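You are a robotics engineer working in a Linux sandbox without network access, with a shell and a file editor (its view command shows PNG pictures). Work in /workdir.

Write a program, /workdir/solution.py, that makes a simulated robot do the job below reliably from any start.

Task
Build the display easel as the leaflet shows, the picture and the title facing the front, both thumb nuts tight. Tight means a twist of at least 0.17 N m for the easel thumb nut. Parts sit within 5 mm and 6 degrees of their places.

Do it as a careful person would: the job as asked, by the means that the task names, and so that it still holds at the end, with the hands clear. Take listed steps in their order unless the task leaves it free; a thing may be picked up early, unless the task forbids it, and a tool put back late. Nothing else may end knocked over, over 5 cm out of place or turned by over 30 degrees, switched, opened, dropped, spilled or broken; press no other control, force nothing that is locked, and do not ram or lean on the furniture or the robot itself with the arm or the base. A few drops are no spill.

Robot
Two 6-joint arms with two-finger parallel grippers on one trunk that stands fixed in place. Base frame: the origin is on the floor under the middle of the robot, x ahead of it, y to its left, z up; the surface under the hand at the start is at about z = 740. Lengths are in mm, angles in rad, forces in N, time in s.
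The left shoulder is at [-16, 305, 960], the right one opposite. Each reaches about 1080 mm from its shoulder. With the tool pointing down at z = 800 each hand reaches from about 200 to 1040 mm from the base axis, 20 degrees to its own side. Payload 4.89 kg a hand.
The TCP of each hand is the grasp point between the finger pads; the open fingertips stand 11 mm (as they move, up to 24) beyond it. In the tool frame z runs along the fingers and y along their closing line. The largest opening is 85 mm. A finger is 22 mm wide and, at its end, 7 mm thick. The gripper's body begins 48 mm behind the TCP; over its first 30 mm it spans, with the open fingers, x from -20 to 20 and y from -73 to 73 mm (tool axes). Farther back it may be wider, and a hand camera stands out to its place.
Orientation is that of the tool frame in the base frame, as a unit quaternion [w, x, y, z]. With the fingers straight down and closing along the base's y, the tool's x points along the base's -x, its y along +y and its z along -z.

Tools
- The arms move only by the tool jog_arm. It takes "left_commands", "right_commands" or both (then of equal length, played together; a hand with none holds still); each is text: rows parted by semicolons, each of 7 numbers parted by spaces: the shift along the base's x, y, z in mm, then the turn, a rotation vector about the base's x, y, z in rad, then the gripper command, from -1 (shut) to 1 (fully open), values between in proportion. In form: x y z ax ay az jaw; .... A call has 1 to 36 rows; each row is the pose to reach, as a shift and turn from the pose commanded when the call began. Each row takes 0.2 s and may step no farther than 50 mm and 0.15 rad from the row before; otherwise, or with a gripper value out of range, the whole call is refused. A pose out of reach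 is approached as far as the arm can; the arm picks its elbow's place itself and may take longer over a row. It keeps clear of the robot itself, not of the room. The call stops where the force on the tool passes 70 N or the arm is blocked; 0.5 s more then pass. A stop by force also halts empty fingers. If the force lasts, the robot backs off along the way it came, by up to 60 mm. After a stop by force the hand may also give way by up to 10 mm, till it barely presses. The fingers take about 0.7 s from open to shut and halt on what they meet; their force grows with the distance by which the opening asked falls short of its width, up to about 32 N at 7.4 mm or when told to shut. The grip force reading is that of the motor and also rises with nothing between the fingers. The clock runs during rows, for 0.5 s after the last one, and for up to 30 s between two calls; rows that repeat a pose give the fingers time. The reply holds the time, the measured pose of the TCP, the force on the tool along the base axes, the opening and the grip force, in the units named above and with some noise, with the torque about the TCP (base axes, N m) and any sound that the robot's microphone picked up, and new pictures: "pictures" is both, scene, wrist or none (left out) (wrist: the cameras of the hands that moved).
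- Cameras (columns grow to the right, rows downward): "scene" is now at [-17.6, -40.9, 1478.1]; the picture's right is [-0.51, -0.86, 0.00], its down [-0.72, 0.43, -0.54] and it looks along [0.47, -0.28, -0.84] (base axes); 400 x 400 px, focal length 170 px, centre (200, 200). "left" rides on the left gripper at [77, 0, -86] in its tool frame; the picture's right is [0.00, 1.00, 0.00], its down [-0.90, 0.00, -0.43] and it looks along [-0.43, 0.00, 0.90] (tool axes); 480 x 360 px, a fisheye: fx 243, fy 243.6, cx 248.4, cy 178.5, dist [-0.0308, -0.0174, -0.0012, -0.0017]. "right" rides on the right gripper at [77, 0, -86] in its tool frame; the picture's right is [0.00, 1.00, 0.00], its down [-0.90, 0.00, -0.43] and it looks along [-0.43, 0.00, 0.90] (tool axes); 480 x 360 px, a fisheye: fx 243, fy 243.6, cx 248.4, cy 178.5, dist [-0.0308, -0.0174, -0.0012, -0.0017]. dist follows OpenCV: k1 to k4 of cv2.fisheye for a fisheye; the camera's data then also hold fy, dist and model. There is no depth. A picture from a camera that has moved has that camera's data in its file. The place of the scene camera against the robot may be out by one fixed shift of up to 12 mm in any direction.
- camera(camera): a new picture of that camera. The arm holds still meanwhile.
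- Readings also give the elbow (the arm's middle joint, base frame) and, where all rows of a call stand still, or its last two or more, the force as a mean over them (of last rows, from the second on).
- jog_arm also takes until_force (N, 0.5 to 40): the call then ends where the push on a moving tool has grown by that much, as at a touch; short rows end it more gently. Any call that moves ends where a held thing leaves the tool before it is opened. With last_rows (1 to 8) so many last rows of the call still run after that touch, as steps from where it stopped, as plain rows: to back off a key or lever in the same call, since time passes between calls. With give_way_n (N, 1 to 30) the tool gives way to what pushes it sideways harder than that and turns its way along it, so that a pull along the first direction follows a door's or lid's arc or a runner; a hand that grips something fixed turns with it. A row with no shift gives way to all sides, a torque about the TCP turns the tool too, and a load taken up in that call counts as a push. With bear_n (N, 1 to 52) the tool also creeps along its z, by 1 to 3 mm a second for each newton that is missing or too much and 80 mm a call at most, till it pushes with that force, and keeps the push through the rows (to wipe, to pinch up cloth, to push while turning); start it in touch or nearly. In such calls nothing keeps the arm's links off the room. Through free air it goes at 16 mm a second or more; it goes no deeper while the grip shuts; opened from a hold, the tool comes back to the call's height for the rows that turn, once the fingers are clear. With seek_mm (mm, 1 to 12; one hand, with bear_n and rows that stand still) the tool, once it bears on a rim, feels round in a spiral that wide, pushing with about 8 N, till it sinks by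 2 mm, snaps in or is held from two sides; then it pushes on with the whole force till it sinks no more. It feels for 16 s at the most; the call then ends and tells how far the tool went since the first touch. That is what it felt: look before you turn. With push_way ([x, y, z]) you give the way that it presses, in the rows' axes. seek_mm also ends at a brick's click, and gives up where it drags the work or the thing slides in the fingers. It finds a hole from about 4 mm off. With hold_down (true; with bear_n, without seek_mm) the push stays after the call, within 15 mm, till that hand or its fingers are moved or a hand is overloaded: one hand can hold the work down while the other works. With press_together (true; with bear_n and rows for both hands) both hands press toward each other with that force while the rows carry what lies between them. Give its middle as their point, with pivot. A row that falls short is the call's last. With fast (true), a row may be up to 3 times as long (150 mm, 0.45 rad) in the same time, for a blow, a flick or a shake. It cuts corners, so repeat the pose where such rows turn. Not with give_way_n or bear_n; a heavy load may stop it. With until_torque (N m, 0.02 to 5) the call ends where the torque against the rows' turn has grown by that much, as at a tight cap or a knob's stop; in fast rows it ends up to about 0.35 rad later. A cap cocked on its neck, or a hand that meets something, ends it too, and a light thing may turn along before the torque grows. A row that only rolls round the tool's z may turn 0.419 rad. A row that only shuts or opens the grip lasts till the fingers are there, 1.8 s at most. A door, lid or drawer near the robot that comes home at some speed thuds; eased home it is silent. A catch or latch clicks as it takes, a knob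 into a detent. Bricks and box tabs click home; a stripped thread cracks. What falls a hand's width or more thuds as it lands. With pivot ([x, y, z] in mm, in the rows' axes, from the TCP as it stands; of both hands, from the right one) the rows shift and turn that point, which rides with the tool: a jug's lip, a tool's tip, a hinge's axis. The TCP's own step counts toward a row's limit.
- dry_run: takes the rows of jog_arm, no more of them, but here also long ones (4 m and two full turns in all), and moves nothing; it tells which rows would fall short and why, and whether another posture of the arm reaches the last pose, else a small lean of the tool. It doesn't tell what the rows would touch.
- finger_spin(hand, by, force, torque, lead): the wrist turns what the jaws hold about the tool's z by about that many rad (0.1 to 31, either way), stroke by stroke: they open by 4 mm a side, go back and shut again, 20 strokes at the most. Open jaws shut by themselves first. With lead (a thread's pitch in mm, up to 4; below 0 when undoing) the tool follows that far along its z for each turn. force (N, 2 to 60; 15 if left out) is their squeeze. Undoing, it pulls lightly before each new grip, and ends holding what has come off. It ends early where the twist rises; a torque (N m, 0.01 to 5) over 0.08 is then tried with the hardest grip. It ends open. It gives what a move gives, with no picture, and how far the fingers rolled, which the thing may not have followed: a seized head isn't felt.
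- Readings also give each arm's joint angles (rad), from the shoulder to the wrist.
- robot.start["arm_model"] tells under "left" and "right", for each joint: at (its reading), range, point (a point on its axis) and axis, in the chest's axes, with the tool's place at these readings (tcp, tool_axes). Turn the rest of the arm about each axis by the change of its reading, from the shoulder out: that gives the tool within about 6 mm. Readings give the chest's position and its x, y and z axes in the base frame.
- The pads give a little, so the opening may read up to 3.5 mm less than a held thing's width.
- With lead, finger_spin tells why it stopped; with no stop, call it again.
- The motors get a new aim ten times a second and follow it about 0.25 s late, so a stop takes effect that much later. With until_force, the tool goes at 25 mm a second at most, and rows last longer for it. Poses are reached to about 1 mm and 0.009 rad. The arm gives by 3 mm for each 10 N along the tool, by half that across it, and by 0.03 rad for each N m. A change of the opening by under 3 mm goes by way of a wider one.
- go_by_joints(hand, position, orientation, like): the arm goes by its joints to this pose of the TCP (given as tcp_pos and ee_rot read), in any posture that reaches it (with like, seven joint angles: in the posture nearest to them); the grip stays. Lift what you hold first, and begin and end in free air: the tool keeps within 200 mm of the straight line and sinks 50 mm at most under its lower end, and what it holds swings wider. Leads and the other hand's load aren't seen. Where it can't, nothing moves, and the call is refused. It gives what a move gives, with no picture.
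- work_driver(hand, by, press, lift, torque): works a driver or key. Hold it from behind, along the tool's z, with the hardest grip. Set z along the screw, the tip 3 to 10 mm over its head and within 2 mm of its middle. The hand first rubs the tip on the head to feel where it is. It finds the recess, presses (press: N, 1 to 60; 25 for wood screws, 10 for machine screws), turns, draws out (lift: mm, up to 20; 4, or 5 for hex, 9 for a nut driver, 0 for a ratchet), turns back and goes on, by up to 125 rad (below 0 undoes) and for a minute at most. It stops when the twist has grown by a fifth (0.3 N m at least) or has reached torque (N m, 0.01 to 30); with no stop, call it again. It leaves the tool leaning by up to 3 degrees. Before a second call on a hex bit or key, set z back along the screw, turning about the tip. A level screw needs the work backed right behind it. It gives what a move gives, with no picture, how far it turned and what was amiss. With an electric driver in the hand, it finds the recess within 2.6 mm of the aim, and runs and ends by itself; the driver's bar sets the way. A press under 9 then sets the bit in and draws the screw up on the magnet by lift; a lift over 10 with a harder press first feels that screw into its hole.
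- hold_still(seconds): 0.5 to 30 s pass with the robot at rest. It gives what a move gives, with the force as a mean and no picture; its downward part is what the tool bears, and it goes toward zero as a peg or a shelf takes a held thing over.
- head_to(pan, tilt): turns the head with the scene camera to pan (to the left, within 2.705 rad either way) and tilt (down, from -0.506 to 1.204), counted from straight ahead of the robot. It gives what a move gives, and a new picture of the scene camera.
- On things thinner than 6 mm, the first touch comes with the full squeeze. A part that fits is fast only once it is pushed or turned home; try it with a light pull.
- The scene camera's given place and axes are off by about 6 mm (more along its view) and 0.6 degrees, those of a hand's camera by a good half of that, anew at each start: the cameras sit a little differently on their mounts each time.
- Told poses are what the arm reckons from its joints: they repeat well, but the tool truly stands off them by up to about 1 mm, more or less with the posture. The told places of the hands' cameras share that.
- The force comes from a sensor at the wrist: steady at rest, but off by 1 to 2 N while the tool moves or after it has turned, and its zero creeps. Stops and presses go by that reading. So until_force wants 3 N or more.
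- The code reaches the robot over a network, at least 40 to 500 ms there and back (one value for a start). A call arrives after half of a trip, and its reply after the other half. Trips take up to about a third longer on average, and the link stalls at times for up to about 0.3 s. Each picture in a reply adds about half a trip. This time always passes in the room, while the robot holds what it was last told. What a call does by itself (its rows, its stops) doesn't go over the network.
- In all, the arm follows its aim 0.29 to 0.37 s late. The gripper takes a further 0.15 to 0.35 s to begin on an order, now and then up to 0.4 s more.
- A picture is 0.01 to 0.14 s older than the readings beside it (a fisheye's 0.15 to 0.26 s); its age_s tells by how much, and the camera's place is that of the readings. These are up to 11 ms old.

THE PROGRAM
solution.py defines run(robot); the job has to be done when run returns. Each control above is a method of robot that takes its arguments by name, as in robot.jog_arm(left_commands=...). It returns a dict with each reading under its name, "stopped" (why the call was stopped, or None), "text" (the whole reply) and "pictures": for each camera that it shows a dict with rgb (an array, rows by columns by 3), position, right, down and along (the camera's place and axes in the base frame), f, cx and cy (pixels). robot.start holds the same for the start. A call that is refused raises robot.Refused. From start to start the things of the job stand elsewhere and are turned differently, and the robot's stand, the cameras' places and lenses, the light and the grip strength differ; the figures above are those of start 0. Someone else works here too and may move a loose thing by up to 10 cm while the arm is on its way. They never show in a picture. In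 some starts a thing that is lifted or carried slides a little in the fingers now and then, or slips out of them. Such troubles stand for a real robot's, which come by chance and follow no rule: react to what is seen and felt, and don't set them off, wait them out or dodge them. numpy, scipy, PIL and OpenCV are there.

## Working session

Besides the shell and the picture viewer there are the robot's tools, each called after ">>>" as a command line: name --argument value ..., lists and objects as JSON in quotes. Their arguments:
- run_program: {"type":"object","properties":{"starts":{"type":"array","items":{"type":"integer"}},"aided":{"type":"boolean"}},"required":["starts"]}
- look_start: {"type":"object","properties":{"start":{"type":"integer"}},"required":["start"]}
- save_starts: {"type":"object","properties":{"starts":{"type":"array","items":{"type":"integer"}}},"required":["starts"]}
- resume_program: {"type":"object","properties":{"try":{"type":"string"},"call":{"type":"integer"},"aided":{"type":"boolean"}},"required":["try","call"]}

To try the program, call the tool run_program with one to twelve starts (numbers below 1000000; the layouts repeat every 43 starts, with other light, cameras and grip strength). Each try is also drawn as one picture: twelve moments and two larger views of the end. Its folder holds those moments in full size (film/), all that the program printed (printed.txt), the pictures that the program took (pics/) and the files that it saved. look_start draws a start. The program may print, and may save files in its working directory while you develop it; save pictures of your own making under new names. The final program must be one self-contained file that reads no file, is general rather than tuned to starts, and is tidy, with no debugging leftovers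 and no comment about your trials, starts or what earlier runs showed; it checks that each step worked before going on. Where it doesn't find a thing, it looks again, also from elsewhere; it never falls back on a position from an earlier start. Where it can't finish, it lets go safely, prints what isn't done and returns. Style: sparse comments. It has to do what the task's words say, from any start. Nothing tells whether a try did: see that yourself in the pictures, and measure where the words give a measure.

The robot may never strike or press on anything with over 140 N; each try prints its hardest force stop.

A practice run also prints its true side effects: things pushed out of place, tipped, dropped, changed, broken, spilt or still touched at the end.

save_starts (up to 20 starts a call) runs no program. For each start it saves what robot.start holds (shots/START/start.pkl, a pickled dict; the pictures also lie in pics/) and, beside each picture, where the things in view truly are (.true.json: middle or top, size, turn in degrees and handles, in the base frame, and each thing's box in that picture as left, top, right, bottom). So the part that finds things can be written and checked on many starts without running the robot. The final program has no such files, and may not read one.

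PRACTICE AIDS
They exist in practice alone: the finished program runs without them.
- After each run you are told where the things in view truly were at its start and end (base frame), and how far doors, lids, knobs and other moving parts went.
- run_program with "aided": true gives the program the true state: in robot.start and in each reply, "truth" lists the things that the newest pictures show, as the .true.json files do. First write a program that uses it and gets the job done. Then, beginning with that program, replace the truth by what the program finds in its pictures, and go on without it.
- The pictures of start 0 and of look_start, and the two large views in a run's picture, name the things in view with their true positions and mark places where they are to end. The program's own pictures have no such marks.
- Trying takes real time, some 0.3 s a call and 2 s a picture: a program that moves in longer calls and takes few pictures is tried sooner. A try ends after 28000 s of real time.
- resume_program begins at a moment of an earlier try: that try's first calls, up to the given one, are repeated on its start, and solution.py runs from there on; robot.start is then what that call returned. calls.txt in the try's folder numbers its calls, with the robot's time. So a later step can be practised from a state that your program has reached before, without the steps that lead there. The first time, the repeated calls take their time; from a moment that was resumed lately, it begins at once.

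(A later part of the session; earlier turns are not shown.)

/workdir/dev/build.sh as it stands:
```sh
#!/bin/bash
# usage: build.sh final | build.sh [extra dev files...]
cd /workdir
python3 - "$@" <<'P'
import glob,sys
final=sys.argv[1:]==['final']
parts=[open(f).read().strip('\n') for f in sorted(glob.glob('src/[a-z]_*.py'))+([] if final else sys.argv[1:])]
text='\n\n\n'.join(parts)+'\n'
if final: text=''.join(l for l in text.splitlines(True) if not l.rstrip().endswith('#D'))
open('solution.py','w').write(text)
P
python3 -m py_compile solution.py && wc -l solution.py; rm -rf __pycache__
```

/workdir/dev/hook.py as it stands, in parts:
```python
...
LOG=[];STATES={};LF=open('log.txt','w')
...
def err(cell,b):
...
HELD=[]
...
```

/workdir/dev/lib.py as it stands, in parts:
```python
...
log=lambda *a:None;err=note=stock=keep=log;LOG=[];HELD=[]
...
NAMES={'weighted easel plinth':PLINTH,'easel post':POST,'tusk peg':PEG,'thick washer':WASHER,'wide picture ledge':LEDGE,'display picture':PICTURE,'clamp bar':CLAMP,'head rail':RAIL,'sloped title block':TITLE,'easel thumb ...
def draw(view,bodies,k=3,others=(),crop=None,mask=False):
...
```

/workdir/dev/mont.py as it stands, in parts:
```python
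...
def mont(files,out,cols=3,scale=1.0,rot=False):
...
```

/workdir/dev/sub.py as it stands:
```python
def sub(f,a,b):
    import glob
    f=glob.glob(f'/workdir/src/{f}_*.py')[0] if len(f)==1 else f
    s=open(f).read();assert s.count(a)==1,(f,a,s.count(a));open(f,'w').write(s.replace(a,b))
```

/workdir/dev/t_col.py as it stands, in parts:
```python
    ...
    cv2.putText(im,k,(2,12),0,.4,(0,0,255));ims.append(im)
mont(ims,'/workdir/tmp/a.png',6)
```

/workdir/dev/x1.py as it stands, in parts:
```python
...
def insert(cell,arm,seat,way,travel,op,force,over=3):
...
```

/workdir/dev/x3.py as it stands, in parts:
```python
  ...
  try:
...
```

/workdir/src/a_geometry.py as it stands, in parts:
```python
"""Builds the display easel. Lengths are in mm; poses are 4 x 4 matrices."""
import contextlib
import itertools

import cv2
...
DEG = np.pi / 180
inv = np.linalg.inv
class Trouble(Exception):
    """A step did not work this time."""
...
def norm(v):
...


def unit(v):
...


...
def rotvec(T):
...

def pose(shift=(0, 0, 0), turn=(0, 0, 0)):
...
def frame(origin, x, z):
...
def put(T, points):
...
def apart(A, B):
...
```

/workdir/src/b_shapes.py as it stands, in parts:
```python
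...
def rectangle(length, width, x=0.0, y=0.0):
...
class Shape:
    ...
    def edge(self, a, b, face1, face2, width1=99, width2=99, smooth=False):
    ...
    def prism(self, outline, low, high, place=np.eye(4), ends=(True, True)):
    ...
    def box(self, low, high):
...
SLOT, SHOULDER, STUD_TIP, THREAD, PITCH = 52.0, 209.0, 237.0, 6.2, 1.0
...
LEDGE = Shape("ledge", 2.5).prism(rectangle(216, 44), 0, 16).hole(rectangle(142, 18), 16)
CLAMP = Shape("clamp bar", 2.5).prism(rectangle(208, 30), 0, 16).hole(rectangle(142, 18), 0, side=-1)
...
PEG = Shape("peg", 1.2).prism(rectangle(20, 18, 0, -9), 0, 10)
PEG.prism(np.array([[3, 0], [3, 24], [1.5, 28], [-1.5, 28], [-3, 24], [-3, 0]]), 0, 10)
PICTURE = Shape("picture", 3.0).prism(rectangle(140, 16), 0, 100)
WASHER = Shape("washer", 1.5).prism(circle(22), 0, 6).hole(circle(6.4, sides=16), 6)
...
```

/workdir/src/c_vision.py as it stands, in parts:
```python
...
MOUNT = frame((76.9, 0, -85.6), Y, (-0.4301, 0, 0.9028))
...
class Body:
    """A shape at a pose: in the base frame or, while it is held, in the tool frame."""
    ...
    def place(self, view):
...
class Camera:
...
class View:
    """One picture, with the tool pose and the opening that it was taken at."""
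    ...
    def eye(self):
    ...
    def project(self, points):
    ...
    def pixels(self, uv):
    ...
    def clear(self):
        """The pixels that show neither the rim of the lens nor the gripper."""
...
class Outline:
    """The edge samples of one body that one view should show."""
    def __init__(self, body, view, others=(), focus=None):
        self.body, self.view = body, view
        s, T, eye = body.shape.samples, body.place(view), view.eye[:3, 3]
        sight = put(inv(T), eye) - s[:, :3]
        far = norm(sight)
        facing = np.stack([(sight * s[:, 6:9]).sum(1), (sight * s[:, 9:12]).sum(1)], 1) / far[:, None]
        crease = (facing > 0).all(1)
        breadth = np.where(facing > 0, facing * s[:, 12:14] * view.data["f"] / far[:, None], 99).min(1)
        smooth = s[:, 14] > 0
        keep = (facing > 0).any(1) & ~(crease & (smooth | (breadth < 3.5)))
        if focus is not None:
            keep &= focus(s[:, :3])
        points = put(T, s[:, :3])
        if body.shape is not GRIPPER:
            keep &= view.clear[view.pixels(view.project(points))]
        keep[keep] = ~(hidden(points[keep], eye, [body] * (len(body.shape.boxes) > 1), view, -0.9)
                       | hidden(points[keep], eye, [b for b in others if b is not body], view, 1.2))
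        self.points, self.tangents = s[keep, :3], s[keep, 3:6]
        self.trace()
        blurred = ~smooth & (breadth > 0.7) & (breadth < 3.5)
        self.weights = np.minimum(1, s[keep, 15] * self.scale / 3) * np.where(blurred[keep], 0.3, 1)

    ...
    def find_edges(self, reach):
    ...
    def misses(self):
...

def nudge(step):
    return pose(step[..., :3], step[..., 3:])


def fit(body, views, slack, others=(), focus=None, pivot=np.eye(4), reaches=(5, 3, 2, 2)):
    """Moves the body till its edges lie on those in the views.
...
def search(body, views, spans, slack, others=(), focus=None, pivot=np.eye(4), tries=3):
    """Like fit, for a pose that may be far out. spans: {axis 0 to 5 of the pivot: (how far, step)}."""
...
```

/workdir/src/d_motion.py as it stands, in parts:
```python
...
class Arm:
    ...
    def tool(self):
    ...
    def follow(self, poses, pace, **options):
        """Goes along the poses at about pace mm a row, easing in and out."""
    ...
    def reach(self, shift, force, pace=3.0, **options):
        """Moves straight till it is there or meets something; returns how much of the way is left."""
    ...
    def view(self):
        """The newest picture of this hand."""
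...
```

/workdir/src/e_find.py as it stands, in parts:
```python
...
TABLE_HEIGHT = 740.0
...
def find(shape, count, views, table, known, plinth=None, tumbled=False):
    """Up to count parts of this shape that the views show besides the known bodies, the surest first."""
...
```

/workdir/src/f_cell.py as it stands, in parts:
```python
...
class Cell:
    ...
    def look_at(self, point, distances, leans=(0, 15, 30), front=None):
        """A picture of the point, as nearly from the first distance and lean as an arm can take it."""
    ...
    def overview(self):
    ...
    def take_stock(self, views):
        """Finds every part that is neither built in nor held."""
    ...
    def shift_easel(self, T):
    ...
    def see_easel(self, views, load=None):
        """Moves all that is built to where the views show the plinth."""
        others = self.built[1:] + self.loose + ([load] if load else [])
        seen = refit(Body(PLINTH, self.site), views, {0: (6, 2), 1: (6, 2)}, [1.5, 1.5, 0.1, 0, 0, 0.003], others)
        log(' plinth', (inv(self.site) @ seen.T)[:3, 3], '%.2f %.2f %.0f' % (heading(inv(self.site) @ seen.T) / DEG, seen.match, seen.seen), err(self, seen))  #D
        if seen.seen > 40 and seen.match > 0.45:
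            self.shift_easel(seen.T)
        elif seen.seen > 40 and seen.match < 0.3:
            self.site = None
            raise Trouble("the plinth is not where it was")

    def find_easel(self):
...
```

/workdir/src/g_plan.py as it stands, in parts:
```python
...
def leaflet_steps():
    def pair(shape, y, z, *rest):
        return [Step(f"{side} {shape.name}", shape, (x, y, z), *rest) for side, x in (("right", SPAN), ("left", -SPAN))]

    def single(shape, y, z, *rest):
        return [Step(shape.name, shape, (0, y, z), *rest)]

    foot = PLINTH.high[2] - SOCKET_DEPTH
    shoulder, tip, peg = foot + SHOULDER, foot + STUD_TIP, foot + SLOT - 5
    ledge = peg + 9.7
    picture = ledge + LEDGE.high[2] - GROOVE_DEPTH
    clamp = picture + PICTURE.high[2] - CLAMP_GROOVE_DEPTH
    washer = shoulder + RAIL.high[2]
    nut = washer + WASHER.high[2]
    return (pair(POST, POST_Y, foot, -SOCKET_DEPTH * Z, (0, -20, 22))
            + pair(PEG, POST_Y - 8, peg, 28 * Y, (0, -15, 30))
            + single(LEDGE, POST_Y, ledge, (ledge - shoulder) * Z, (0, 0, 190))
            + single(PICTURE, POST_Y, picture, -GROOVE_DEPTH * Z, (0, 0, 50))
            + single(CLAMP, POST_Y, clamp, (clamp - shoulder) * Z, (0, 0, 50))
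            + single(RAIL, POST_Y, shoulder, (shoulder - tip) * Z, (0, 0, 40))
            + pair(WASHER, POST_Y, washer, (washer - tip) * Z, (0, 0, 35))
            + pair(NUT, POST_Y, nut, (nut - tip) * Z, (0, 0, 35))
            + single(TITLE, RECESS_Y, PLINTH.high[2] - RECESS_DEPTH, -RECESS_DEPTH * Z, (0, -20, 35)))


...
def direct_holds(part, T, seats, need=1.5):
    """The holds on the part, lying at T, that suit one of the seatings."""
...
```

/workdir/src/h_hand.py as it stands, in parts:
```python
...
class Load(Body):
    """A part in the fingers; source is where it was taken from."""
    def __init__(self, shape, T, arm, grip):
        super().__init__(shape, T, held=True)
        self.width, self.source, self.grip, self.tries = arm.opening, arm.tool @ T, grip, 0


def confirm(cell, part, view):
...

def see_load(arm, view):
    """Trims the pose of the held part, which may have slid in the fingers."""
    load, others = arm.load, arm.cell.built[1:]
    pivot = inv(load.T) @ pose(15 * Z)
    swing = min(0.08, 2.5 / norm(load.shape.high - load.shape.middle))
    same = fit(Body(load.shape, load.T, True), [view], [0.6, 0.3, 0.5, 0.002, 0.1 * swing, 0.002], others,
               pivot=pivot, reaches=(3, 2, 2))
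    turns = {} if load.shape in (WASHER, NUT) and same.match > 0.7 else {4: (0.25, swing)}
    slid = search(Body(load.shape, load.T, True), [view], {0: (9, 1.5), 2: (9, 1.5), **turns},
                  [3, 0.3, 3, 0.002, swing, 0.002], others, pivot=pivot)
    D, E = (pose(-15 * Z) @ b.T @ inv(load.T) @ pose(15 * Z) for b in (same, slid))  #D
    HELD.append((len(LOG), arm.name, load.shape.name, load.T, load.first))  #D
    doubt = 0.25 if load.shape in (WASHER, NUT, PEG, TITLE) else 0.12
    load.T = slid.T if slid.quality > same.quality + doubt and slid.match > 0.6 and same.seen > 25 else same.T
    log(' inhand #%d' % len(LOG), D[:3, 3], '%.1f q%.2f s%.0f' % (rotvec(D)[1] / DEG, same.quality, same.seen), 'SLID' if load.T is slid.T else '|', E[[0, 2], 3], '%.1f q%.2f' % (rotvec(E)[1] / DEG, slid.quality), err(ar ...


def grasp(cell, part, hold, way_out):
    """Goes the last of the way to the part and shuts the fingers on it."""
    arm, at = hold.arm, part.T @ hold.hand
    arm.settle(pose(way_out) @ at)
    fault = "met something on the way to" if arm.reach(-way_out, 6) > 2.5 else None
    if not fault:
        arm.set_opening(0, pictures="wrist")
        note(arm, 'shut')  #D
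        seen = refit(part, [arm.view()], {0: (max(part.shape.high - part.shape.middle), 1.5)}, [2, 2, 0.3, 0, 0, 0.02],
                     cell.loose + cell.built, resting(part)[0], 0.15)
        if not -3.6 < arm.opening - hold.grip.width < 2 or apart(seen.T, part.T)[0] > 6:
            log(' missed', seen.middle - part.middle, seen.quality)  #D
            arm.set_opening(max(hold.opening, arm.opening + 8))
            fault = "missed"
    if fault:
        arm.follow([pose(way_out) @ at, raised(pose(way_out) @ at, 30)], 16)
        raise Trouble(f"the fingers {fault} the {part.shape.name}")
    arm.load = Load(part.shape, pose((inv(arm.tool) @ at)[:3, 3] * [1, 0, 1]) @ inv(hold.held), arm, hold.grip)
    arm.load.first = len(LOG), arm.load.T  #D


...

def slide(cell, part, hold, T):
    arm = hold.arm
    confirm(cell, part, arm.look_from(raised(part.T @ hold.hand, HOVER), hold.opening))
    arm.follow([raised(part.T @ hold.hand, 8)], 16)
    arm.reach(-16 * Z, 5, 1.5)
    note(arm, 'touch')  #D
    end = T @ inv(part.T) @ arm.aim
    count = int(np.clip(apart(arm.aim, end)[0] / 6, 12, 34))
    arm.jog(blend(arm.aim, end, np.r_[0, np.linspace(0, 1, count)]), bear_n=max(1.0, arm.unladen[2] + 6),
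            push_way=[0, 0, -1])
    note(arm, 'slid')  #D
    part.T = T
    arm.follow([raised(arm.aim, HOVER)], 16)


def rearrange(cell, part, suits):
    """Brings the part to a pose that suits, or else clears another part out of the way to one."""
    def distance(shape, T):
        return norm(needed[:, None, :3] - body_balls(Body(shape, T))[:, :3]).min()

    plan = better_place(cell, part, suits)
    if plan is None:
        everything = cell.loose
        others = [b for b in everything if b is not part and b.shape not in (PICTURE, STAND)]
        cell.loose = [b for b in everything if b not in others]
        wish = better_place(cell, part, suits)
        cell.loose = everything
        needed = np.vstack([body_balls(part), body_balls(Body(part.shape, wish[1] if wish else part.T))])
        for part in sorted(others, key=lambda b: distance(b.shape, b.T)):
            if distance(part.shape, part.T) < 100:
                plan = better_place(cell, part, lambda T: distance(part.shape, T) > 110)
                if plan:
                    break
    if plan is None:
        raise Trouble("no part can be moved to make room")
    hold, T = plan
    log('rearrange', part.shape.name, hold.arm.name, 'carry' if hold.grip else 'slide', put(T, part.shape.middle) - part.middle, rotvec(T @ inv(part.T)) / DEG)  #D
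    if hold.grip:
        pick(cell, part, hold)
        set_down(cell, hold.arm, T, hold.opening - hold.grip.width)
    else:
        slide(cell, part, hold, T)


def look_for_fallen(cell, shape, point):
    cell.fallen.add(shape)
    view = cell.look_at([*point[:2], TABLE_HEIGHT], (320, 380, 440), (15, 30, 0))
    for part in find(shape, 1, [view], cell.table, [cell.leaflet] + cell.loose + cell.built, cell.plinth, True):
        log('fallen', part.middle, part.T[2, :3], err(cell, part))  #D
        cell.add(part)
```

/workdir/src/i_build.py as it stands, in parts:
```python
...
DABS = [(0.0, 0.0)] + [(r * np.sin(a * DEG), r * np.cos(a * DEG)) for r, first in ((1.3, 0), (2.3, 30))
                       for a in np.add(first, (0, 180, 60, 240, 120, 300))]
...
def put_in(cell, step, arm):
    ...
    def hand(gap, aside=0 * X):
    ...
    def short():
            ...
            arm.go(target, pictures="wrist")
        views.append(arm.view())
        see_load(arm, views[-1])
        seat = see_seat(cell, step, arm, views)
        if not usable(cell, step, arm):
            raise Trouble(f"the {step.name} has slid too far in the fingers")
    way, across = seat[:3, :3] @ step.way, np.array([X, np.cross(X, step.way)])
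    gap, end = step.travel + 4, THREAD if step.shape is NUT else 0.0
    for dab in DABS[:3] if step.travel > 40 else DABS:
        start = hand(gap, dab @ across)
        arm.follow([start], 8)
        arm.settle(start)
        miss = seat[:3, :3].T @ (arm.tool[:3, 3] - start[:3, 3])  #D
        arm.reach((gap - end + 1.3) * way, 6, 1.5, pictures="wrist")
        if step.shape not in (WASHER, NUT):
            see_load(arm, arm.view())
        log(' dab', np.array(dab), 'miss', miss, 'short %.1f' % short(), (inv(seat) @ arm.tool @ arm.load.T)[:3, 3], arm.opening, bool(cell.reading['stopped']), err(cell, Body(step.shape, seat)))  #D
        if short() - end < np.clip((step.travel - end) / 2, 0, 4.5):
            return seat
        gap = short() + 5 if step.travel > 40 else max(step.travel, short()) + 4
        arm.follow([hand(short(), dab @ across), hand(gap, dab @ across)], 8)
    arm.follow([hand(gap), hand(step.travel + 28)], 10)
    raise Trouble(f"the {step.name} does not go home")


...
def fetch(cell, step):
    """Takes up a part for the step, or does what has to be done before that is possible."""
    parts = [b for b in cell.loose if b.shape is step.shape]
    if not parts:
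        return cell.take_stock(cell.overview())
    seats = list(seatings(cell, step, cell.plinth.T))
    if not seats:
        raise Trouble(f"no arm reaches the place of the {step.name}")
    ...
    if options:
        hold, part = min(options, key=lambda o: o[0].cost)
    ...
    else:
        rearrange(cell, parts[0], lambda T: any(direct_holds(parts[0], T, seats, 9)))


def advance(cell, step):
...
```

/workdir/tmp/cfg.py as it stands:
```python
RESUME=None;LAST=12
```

```bash
cd /workdir && cat >> dev/lib.py <<'E'
def load(run,s=None):
    st,L,S,H=pickle.load(open(glob.glob(f'/workdir/runs/{run:03d}_start{"*" if s is None else s}/log.pkl')[0],'rb'))
    cams={h:Camera(MOUNT) for h in('right','left')};V={}
    for c,a in zip(cams.values(),list(S.values())[0]['arms']): c.mount,c.gain=a[2:]
    for k,r in enumerate([st]+[l[2] for l in L]):
        for h in cams:
            if h in (r.get('pictures') or {}) and h+'_tcp_pos' in r:
                v=View(r['pictures'][h],cams[h],r[h+'_grip_width']);v.tool[:3,3]=r[h+'_tcp_pos'];v.hand=h;v.reply=r;V[k if k else h]=v
    return L,V,S,H
BY={x.name:x for x in NAMES.values()}
E
cat > tmp/v.py <<'E'
import sys;sys.path.insert(0,'dev')
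from lib import *
ims=[]
def crop(v,b,k=6,r=180):
    u=v.project(put(b.place(v),b.shape.middle));im=draw(v,[b],k);im=np.clip(im*1.6,0,255).astype(np.uint8);x,y=np.clip((u*k).astype(int),r,[480*k-r,360*k-r]);return im[y-r:y+r,x-r:x+r]
for s,ks in((3,(81,82,94)),(8,(40,))):
    L,V,S,H=load(18,s)
    for h in H:
        if h[0] in ks: ims.append(crop(V[h[0]],Body(PEG,h[4][1],True),5))
    if s==3:
        pegs=[Body(PEG,T) for n,T in S[4]['built'] if n=='peg'];last=max(k for k in V if isinstance(k,int))
        ex=[crop(V[88],pegs[0],7),crop(V[102],pegs[1],7)]
        p=[Body(PEG,T) for n,T in S[2]['loose'] if n=='peg']
        c=sorted([(norm(v.eye[:3,3]-b.middle),k,i) for k,v in V.items() for i,b in enumerate(p) if isinstance(k,int) and k<75 and v.clear[v.pixels(v.project(b.middle))] and abs(unit(put(inv(b.T),v.eye[:3,3]))[0])>.5])
        ex+=[crop(V[k],p[i],9) for d,k,i in c[:2]];print(c[:2])
mont(ims+ex,'tmp/a.png',4)
E
python3 tmp/v.py
```

```text
[(np.float64(164.05029321442476), 57, 1), (np.float64(179.9915406137039), 31, 1)]
```

View /workdir/tmp/a.png

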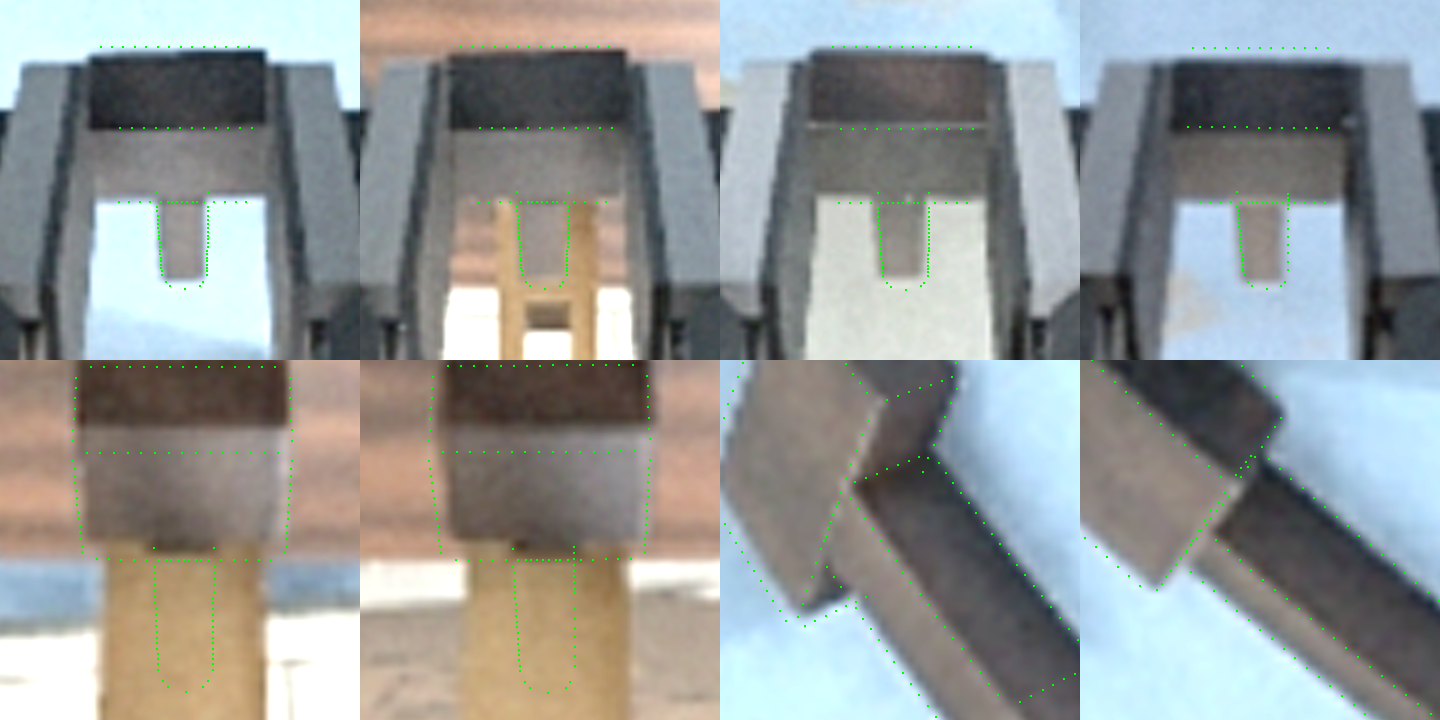

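```bash
cd /workdir && cat > dev/slides.py <<'E'
from lib import *
def true_shift(v,sh,T):
    b=Body(sh,v.tool@T);c=[t for t in v.reply.get('truth') or [] if NAMES.get(t['name']) is sh]
    if not c: return np.zeros(3),0
    t=min(c,key=lambda t:norm(t['centre']-b.middle))
    return t['centre']-b.middle,t['tilt']-np.arccos(np.clip(b.T[2,2],-1,1))/DEG
if __name__=='__main__':
  for f in sorted(glob.glob('/workdir/runs/%03d_*'%int(sys.argv[1]))):
    s=int(f.split('start')[1]);L,V,S,H=load(int(sys.argv[1]),s);last=None
    for k,h,n,T,(k0,T0) in H:
        if k0!=last: last=k0;d0,t0=true_shift(V[k0],BY[n],T0);p,pt=np.zeros(3),0
        d,t=true_shift(V[k],BY[n],T0);d=V[k].tool[:3,:3].T@(d-d0)
        if (norm((d-p)[[0,2]])>2.2 or abs(t-pt)>2.5) and 'until_force' not in L[k-1][1]: print(s,k,n,(d-p).round(1),'tilt %.0f'%(t-pt),'g',-V[k].tool[2,:3].round(1))
        p,pt=d,t
E
cd dev; python3 slides.py 18; ./lg 18 8 '/== 3/,/== 4/' | grep -v -e inhand -e plinth | head -20
```

```text
3 33 post [ 0.5 -1.2 -8.3] tilt -5 g [-0.1 -0.   1. ]
3 133 ledge [-0.3 -0.7 -3.8] tilt 7 g [-0.  0.  1.]
3 142 ledge [0.2 1.5 0. ] tilt -14 g [ 0.1 -0.   1. ]
3 153 ledge [ 0.1 -0.7  3.6] tilt 3 g [-0. -0.  1.]
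3 154 ledge [0.1 0.6 0.5] tilt -6 g [-0.1 -0.   1. ]
3 230 ledge [ 0.7  0.2 -3.4] tilt 7 g [-0. -0.  1.]
3 232 ledge [ 0.4 -0.1  5.1] tilt -9 g [ 0.1 -0.   1. ]
3 265 ledge [-0.9 -0.   6.8] tilt 7 g [-0. -0.  1.]
3 266 ledge [ 1.2  0.2 -0.2] tilt -14 g [-0.1 -0.   1. ]
8 99 peg [1.  0.3 1.4] tilt 3 g [ 0.4 -0.   0.9]
8 158 peg [0.9 0.1 0.3] tilt -28 g [ 0.7 -0.   0.7]
8 185 peg [6.7 0.7 7.4] tilt 25 g [0.4 0.  0.9]
8 186 peg [-1.  -0.1 -1.9] tilt -42 g [0.7 0.  0.7]
8 229 ledge [ 0.1 -0.   0.5] tilt -6 g [-0.  0.  1.]
8 250 ledge [-0.1  1.6 -0.3] tilt -3 g [-0.  0.  1.]
8 276 ledge [0.4 1.  0.2] tilt -4 g [-0. -0.  1.]
8 288 ledge [-0.4 -0.4  4. ] tilt 3 g [-0.  0.  1.]
8 299 ledge [-0.4  0.4  5.9] tilt 2 g [-0.  0.  1.]
8 326 ledge [-0.5 -1.   0.3] tilt -4 g [-0. -0.  1.]
8 361 ledge [0.4 0.1 2.6] tilt 4 g [0. 0. 1.]
8 362 ledge [-0.2  0.5  3.4] tilt -6 g [-0.1  0.   1. ]
== 3 left peg call 174 t 466.5
TROUBLE no part can be moved to make room #174
TROUBLE no part can be moved to make room #174
TROUBLE no part can be moved to make room #174
stock (15, 'MISS', ['post'], 'FALSE', [('post', array([633.7, 213.6, 865.1]))])
confirm #181 peg [.4 .7 0] .74 54 q .66 true[.6 -1 -.1] y1 t0
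 shut #184 r [741.8 66.3 798.3] w 20.1
 usable? 11.8 18.6 [9.5 34.4]
 down #188 r [703 25.1 766.1] w 20.1
confirm #191 peg [-5.8 -2.2 -.1] .80 70 q .65 true[-.1 .4 0]
 shut #195 r [708.6 26.3 768.7] w 20.1
 guide [-2.7 0] .89 60 true[-.5 -4.3 -1.1] y4 t0
 guide [-2.6 0] .90 114 true[-.6 -4.2 -1.1] y4 t0
 dab [0 0] miss [.1 -.2 -.4] short 2.1 [-.3 -2.1 .6] 20.1 True true[.5 -2.8 .6] y1 t1
 seen #203 [-.2 -1.1 -1.5] [1.3 -.3 .3] .67 49 true[.2 -4.2 -.4] y1 t3
== 4 ledge call 203 t 556.7
```

```bash
cd /workdir && python3 - <<'E'
import sys;sys.path.insert(0,'dev')
from sub import sub
sub('a','import contextlib\n','import contextlib\nimport copy\n')
sub('b','''PEG.prism(np.array([[3, 0], [3, 24], [1.5, 28], [-1.5, 28], [-3, 24], [-3, 0]]), 0, 10)
''','''PEG.prism(rectangle(6, 24, 0, 12), 0, 10).box((-1.5, 24, 2), (1.5, 28, 8))
for _a, _b in itertools.pairwise([(3, 24, 10), (1.5, 28, 8), (-1.5, 28, 8), (-3, 24, 10)]):
    PEG.edge(_a, _b, Y + 1.5 * Z, Y + 1.5 * Z)
''')
sub('c','''        self.points, self.tangents = s[keep, :3], s[keep, 3:6]''','''        self.kept, self.points, self.tangents = keep, s[keep, :3], s[keep, 3:6]''')
sub('c','''def nudge(step):''','''def as_seen(body, view, others):
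    """The body's shape, with its edges just where the view shows them."""
    o, shape = Outline(body, view, others), copy.deepcopy(body.shape)
    if len(o.points):
        o.find_edges(3)
        shift = o.gradient * (o.misses() * (o.sharp > 0) / norm(o.gradient) ** 2)[:, None]
        shape.samples[o.kept, :3] += shift @ body.place(view)[:3, :3]
    return shape


def nudge(step):''')
s=open('src/h_hand.py').read()
a,b=s.index('def see_load'),s.index('def grasp')
s=s[:a]+'''def see_load(arm, view):
    """Follows the held part, which may have slid down in the fingers or swung between them."""
    load, others = arm.load, arm.cell.built[1:]
    pivot = inv(load.T) @ frame(15 * Z, X, Z - view.tool[2, :3] * [1, 0, 1])
    swing = min(0.06, 2.5 / norm(load.shape.high - load.shape.middle))
    same = fit(Body(load.look, load.T, True), [view], [0.2, 0.2, 0.5, 0.002, 0.3 * swing, 0.002], others,
               pivot=pivot, reaches=(3, 2, 2))
    trials = [same] + [search(Body(load.look, load.T, True), [view], {0: (far, 1.5), 2: (12, 1), 4: (turn, swing)},
                              [0.5, 0.2, 2, 0.002, 0.3 * swing, 0.002], others, pivot=pivot)
                       for far, turn in ((0, 0), (3, 0.25)) if same.quality < 0.8 and same.seen > 25]
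    moves = [apart(t.T @ pivot, same.T @ pivot) for t in trials]
    merits = [t.quality + 0.08 * (t is same) - 0.008 * shift - 0.6 * turn for t, (shift, turn) in zip(trials, moves)]
    best = trials[np.argmax(merits)]
    HELD.append((len(LOG), arm.name, load.shape.name, load.T, load.first))  #D
    D = inv(load.T @ pivot) @ best.T @ pivot  #D
    if best.match > 0.5:
        load.T = best.T
    load.match = best.match
    if best is not same or norm(D[:3, 3]) > .6 or norm(rotvec(D)) > .012 or best.match <= .5: log(' inhand #%d' % len(LOG), 'SLID' * (best is not same), D[:3, 3], '%.1f s%.0f q' % (rotvec(D)[1] / DEG, same.seen), *['%.2f' % t.quality for t in trials], err(arm.cell, Body(load.shape, arm.tool @ load.T)))  #D


'''+s[b:]
open('src/h_hand.py','w').write(s)
sub('h','''        self.width, self.source, self.grip, self.tries = arm.opening, arm.tool @ T, grip, 0
''','''        self.width, self.source, self.grip, self.tries = arm.opening, arm.tool @ T, grip, 0
        self.look = as_seen(self, arm.view(), arm.cell.built[1:])
''')
E
cat > dev/t_held.py <<'E'
import lib
from lib import *
from slides import true_shift
from types import SimpleNamespace as NS
rng=np.random.default_rng(0);E={}
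for run,s,kmax in eval(sys.argv[1]):
    L,V,S,H=load(run,s);last=None
    for k,h,n,T,(k0,T0) in H:
        if k>kmax: break
        st=[x for x in S.values() if x['call']<=k];built=[Body(BY[a],b) for a,b in st[-1]['built']] if st else []
        if k0!=last:
            last=k0;arm=NS(name=h,opening=V[k0].opening,tool=V[k0].tool,view=lambda:V[k0],cell=NS(built=built));arm.load=Load(BY[n],T0,arm,None);arm.load.first=0;d0,_=true_shift(V[k0],BY[n],T0)
        see_load(arm,V[k]);keepT=arm.load.T;d,t=true_shift(V[k],BY[n],keepT);D=pose(-15*Z)@keepT@inv(T0)@pose(15*Z)
        if n in sys.argv[2:] or norm(d-d0)>2.5: print(s,k,n,'moved',D[[0,2],3].round(1),'%.1f'%(rotvec(D)[1]/DEG),'err',(d-d0).round(1),'tilt %.0f m%.2f'%(true_shift(V[k],BY[n],T0)[1],arm.load.match))
        for dz in (2,5):
            g=-V[k].tool[2,:3];arm.load.T=pose(-dz*g*[1,0,1])@keepT;see_load(arm,V[k])
            E.setdefault((n,dz),[]).append(norm(put(arm.load.T,BY[n].corners)-put(keepT,BY[n].corners)).max())
        arm.load.T=keepT
for k,v in E.items(): print(k,len(v),np.percentile(v,[50,80,100]).round(1),end='; ')
E
cd dev; python3 t_held.py '[(18,3,118),(18,8,48)]' peg
```

```text
3 81 peg moved [-0.  -0.1] 0.2 err [-0.1 -0.1  0.5] tilt 1 m0.90
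3 82 peg moved [-0. -0.] 0.4 err [-0.3  0.3  0.4] tilt 2 m0.92
3 83 peg moved [-0. -0.] 0.6 err [-0.6 -0.1  0.8] tilt 2 m0.91
3 86 peg moved [-0.  0.] 0.3 err [-0.2 -0.4  0. ] tilt 2 m1.00
3 94 peg moved [0.  0.1] 0.1 err [ 0.6 -0.4 -0.3] tilt 1 m0.83
3 96 peg moved [-0.1 -0.1] 0.2 err [-0.3 -1.  -0.4] tilt 0 m0.82
3 97 peg moved [-0.1 -0.2] 0.7 err [-0.3 -0.2  0.1] tilt 0 m0.85
3 100 peg moved [-0.1 -0.2] 1.0 err [-0.4 -0.8 -0.2] tilt -0 m0.75
8 40 peg moved [-0.1 -0.2] 0.3 err [0.5 0.2 0.6] tilt -0 m0.96
8 41 peg moved [-0.1 -0.1] -0.2 err [-0.2  1.8 -0.5] tilt -0 m0.76
8 42 peg moved [-0.  -0.1] -0.6 err [ 0.3  1.1 -0.8] tilt -0 m0.81
8 45 peg moved [-0.1 -0.2] -1.4 err [0.3 1.9 0.1] tilt 2 m0.83
8 48 peg moved [-0.  -0.1] -1.9 err [ 0.2  1.4 -0.3] tilt 1 m0.90
('plinth', 2) 2 [0.4 0.4 0.4]; ('plinth', 5) 2 [0.  0.1 0.1]; ('post', 2) 20 [1.9 2.6 3.3]; ('post', 5) 20 [3.7 4.9 5. ]; ('peg', 2) 13 [1.4 1.9 5.3]; ('peg', 5) 13 [1.5 3.1 5. ]; ('ledge', 2) 3 [0.2 0.2 0.2]; ('ledge', 5) 3 [0. 0. 0.]; 
```

```bash
cd /workdir && python3 - <<'E'
import sys;sys.path.insert(0,'dev')
from sub import sub
sub('h','[0.2, 0.2, 0.5, 0.002, 0.3 * swing, 0.002]','[0.2, 0.2, 0.5, 0.002, 0.15 * swing, 0.002]')
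sub('h','[0.5, 0.2, 2, 0.002, 0.3 * swing, 0.002]','[0.5, 0.2, 2, 0.002, 0.15 * swing, 0.002]')
sub('h','    load.match = best.match\n','    load.match = best.match  #D\n')
sub('g','(ledge - shoulder) * Z','(ledge - tip) * Z')
sub('g','(clamp - shoulder) * Z','(clamp - tip) * Z')
sub('g','foot + STUD_TIP, foot + SLOT - 5\n    ledge = peg + 9.7','foot + STUD_TIP, foot + SLOT - 4.5\n    ledge = peg + 9.2')
sub('i','''    for dab in DABS[:3] if step.travel > 40 else DABS:''','''    leeway = 3.0 if step.shape in (PEG, CLAMP) else min((step.travel - end) / 2, 10)
    for dab in DABS[:3] if step.shape in (PEG, LEDGE, CLAMP) else DABS:''')
sub('i','''        if short() - end < np.clip((step.travel - end) / 2, 0, 4.5):''','''        if short() - end < leeway:''')
sub('i','''        arm.reach((gap - end + 1.3) * way, 6, 1.5, pictures="wrist")''','''        arm.reach((gap - end + 1.3) * way, 5, 1.0, pictures="wrist")''')
sub('i','''    arm.follow([hand(gap), hand(step.travel + 28)], 10)
''','''    arm.follow([hand(gap), hand(step.travel + 28)], 10)
    cell.site = None
''')
sub('f','''[1.5, 1.5, 0.1, 0, 0, 0.003], others)''','''[1.5, 1.5, 0.1, 0, 0, 0.005], others)''')
sub('f','''        if seen.seen > 40 and seen.match > 0.45:
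            self.shift_easel(seen.T)
        elif seen.seen > 40 and seen.match < 0.3:
            self.site = None
            raise Trouble("the plinth is not where it was")
''','''        if seen.seen > 40 and (seen.match < 0.4 or apart(seen.T, self.site)[0] > 4.5):
            self.site = None
            raise Trouble("the plinth is not where it was")
        if seen.seen > 40:
            self.shift_easel(seen.T)
''')
sub('i','''    else:
        rearrange(cell, parts[0], lambda T: any(direct_holds(parts[0], T, seats, 9)))
''','''    elif not any(rearrange(cell, part, lambda T: any(direct_holds(part, T, seats, 9))) for part in parts):
        cell.take_stock(cell.overview())
        raise Trouble(f"there is no way to take hold of the {step.shape.name}")
''')
sub('h','''    if plan is None:
        raise Trouble("no part can be moved to make room")
''','''    if plan is None:
        return False
''')
sub('h','''        slide(cell, part, hold, T)

''','''        slide(cell, part, hold, T)
    return True

''')
sub('h','''    view = cell.look_at([*point[:2], TABLE_HEIGHT], (320, 380, 440), (15, 30, 0))
    for part in find(shape, 1, [view], cell.table,''','''    views = [cell.look_at([*point[:2], TABLE_HEIGHT], (320, 380, 440), leans) for leans in ((0, 15), (35, 25, 15))]
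    for part in find(shape, 1, views, cell.table,''')
E
dev/build.sh dev/hook.py tmp/cfg.py dev/x3.py
```

```text
1869 solution.py
```

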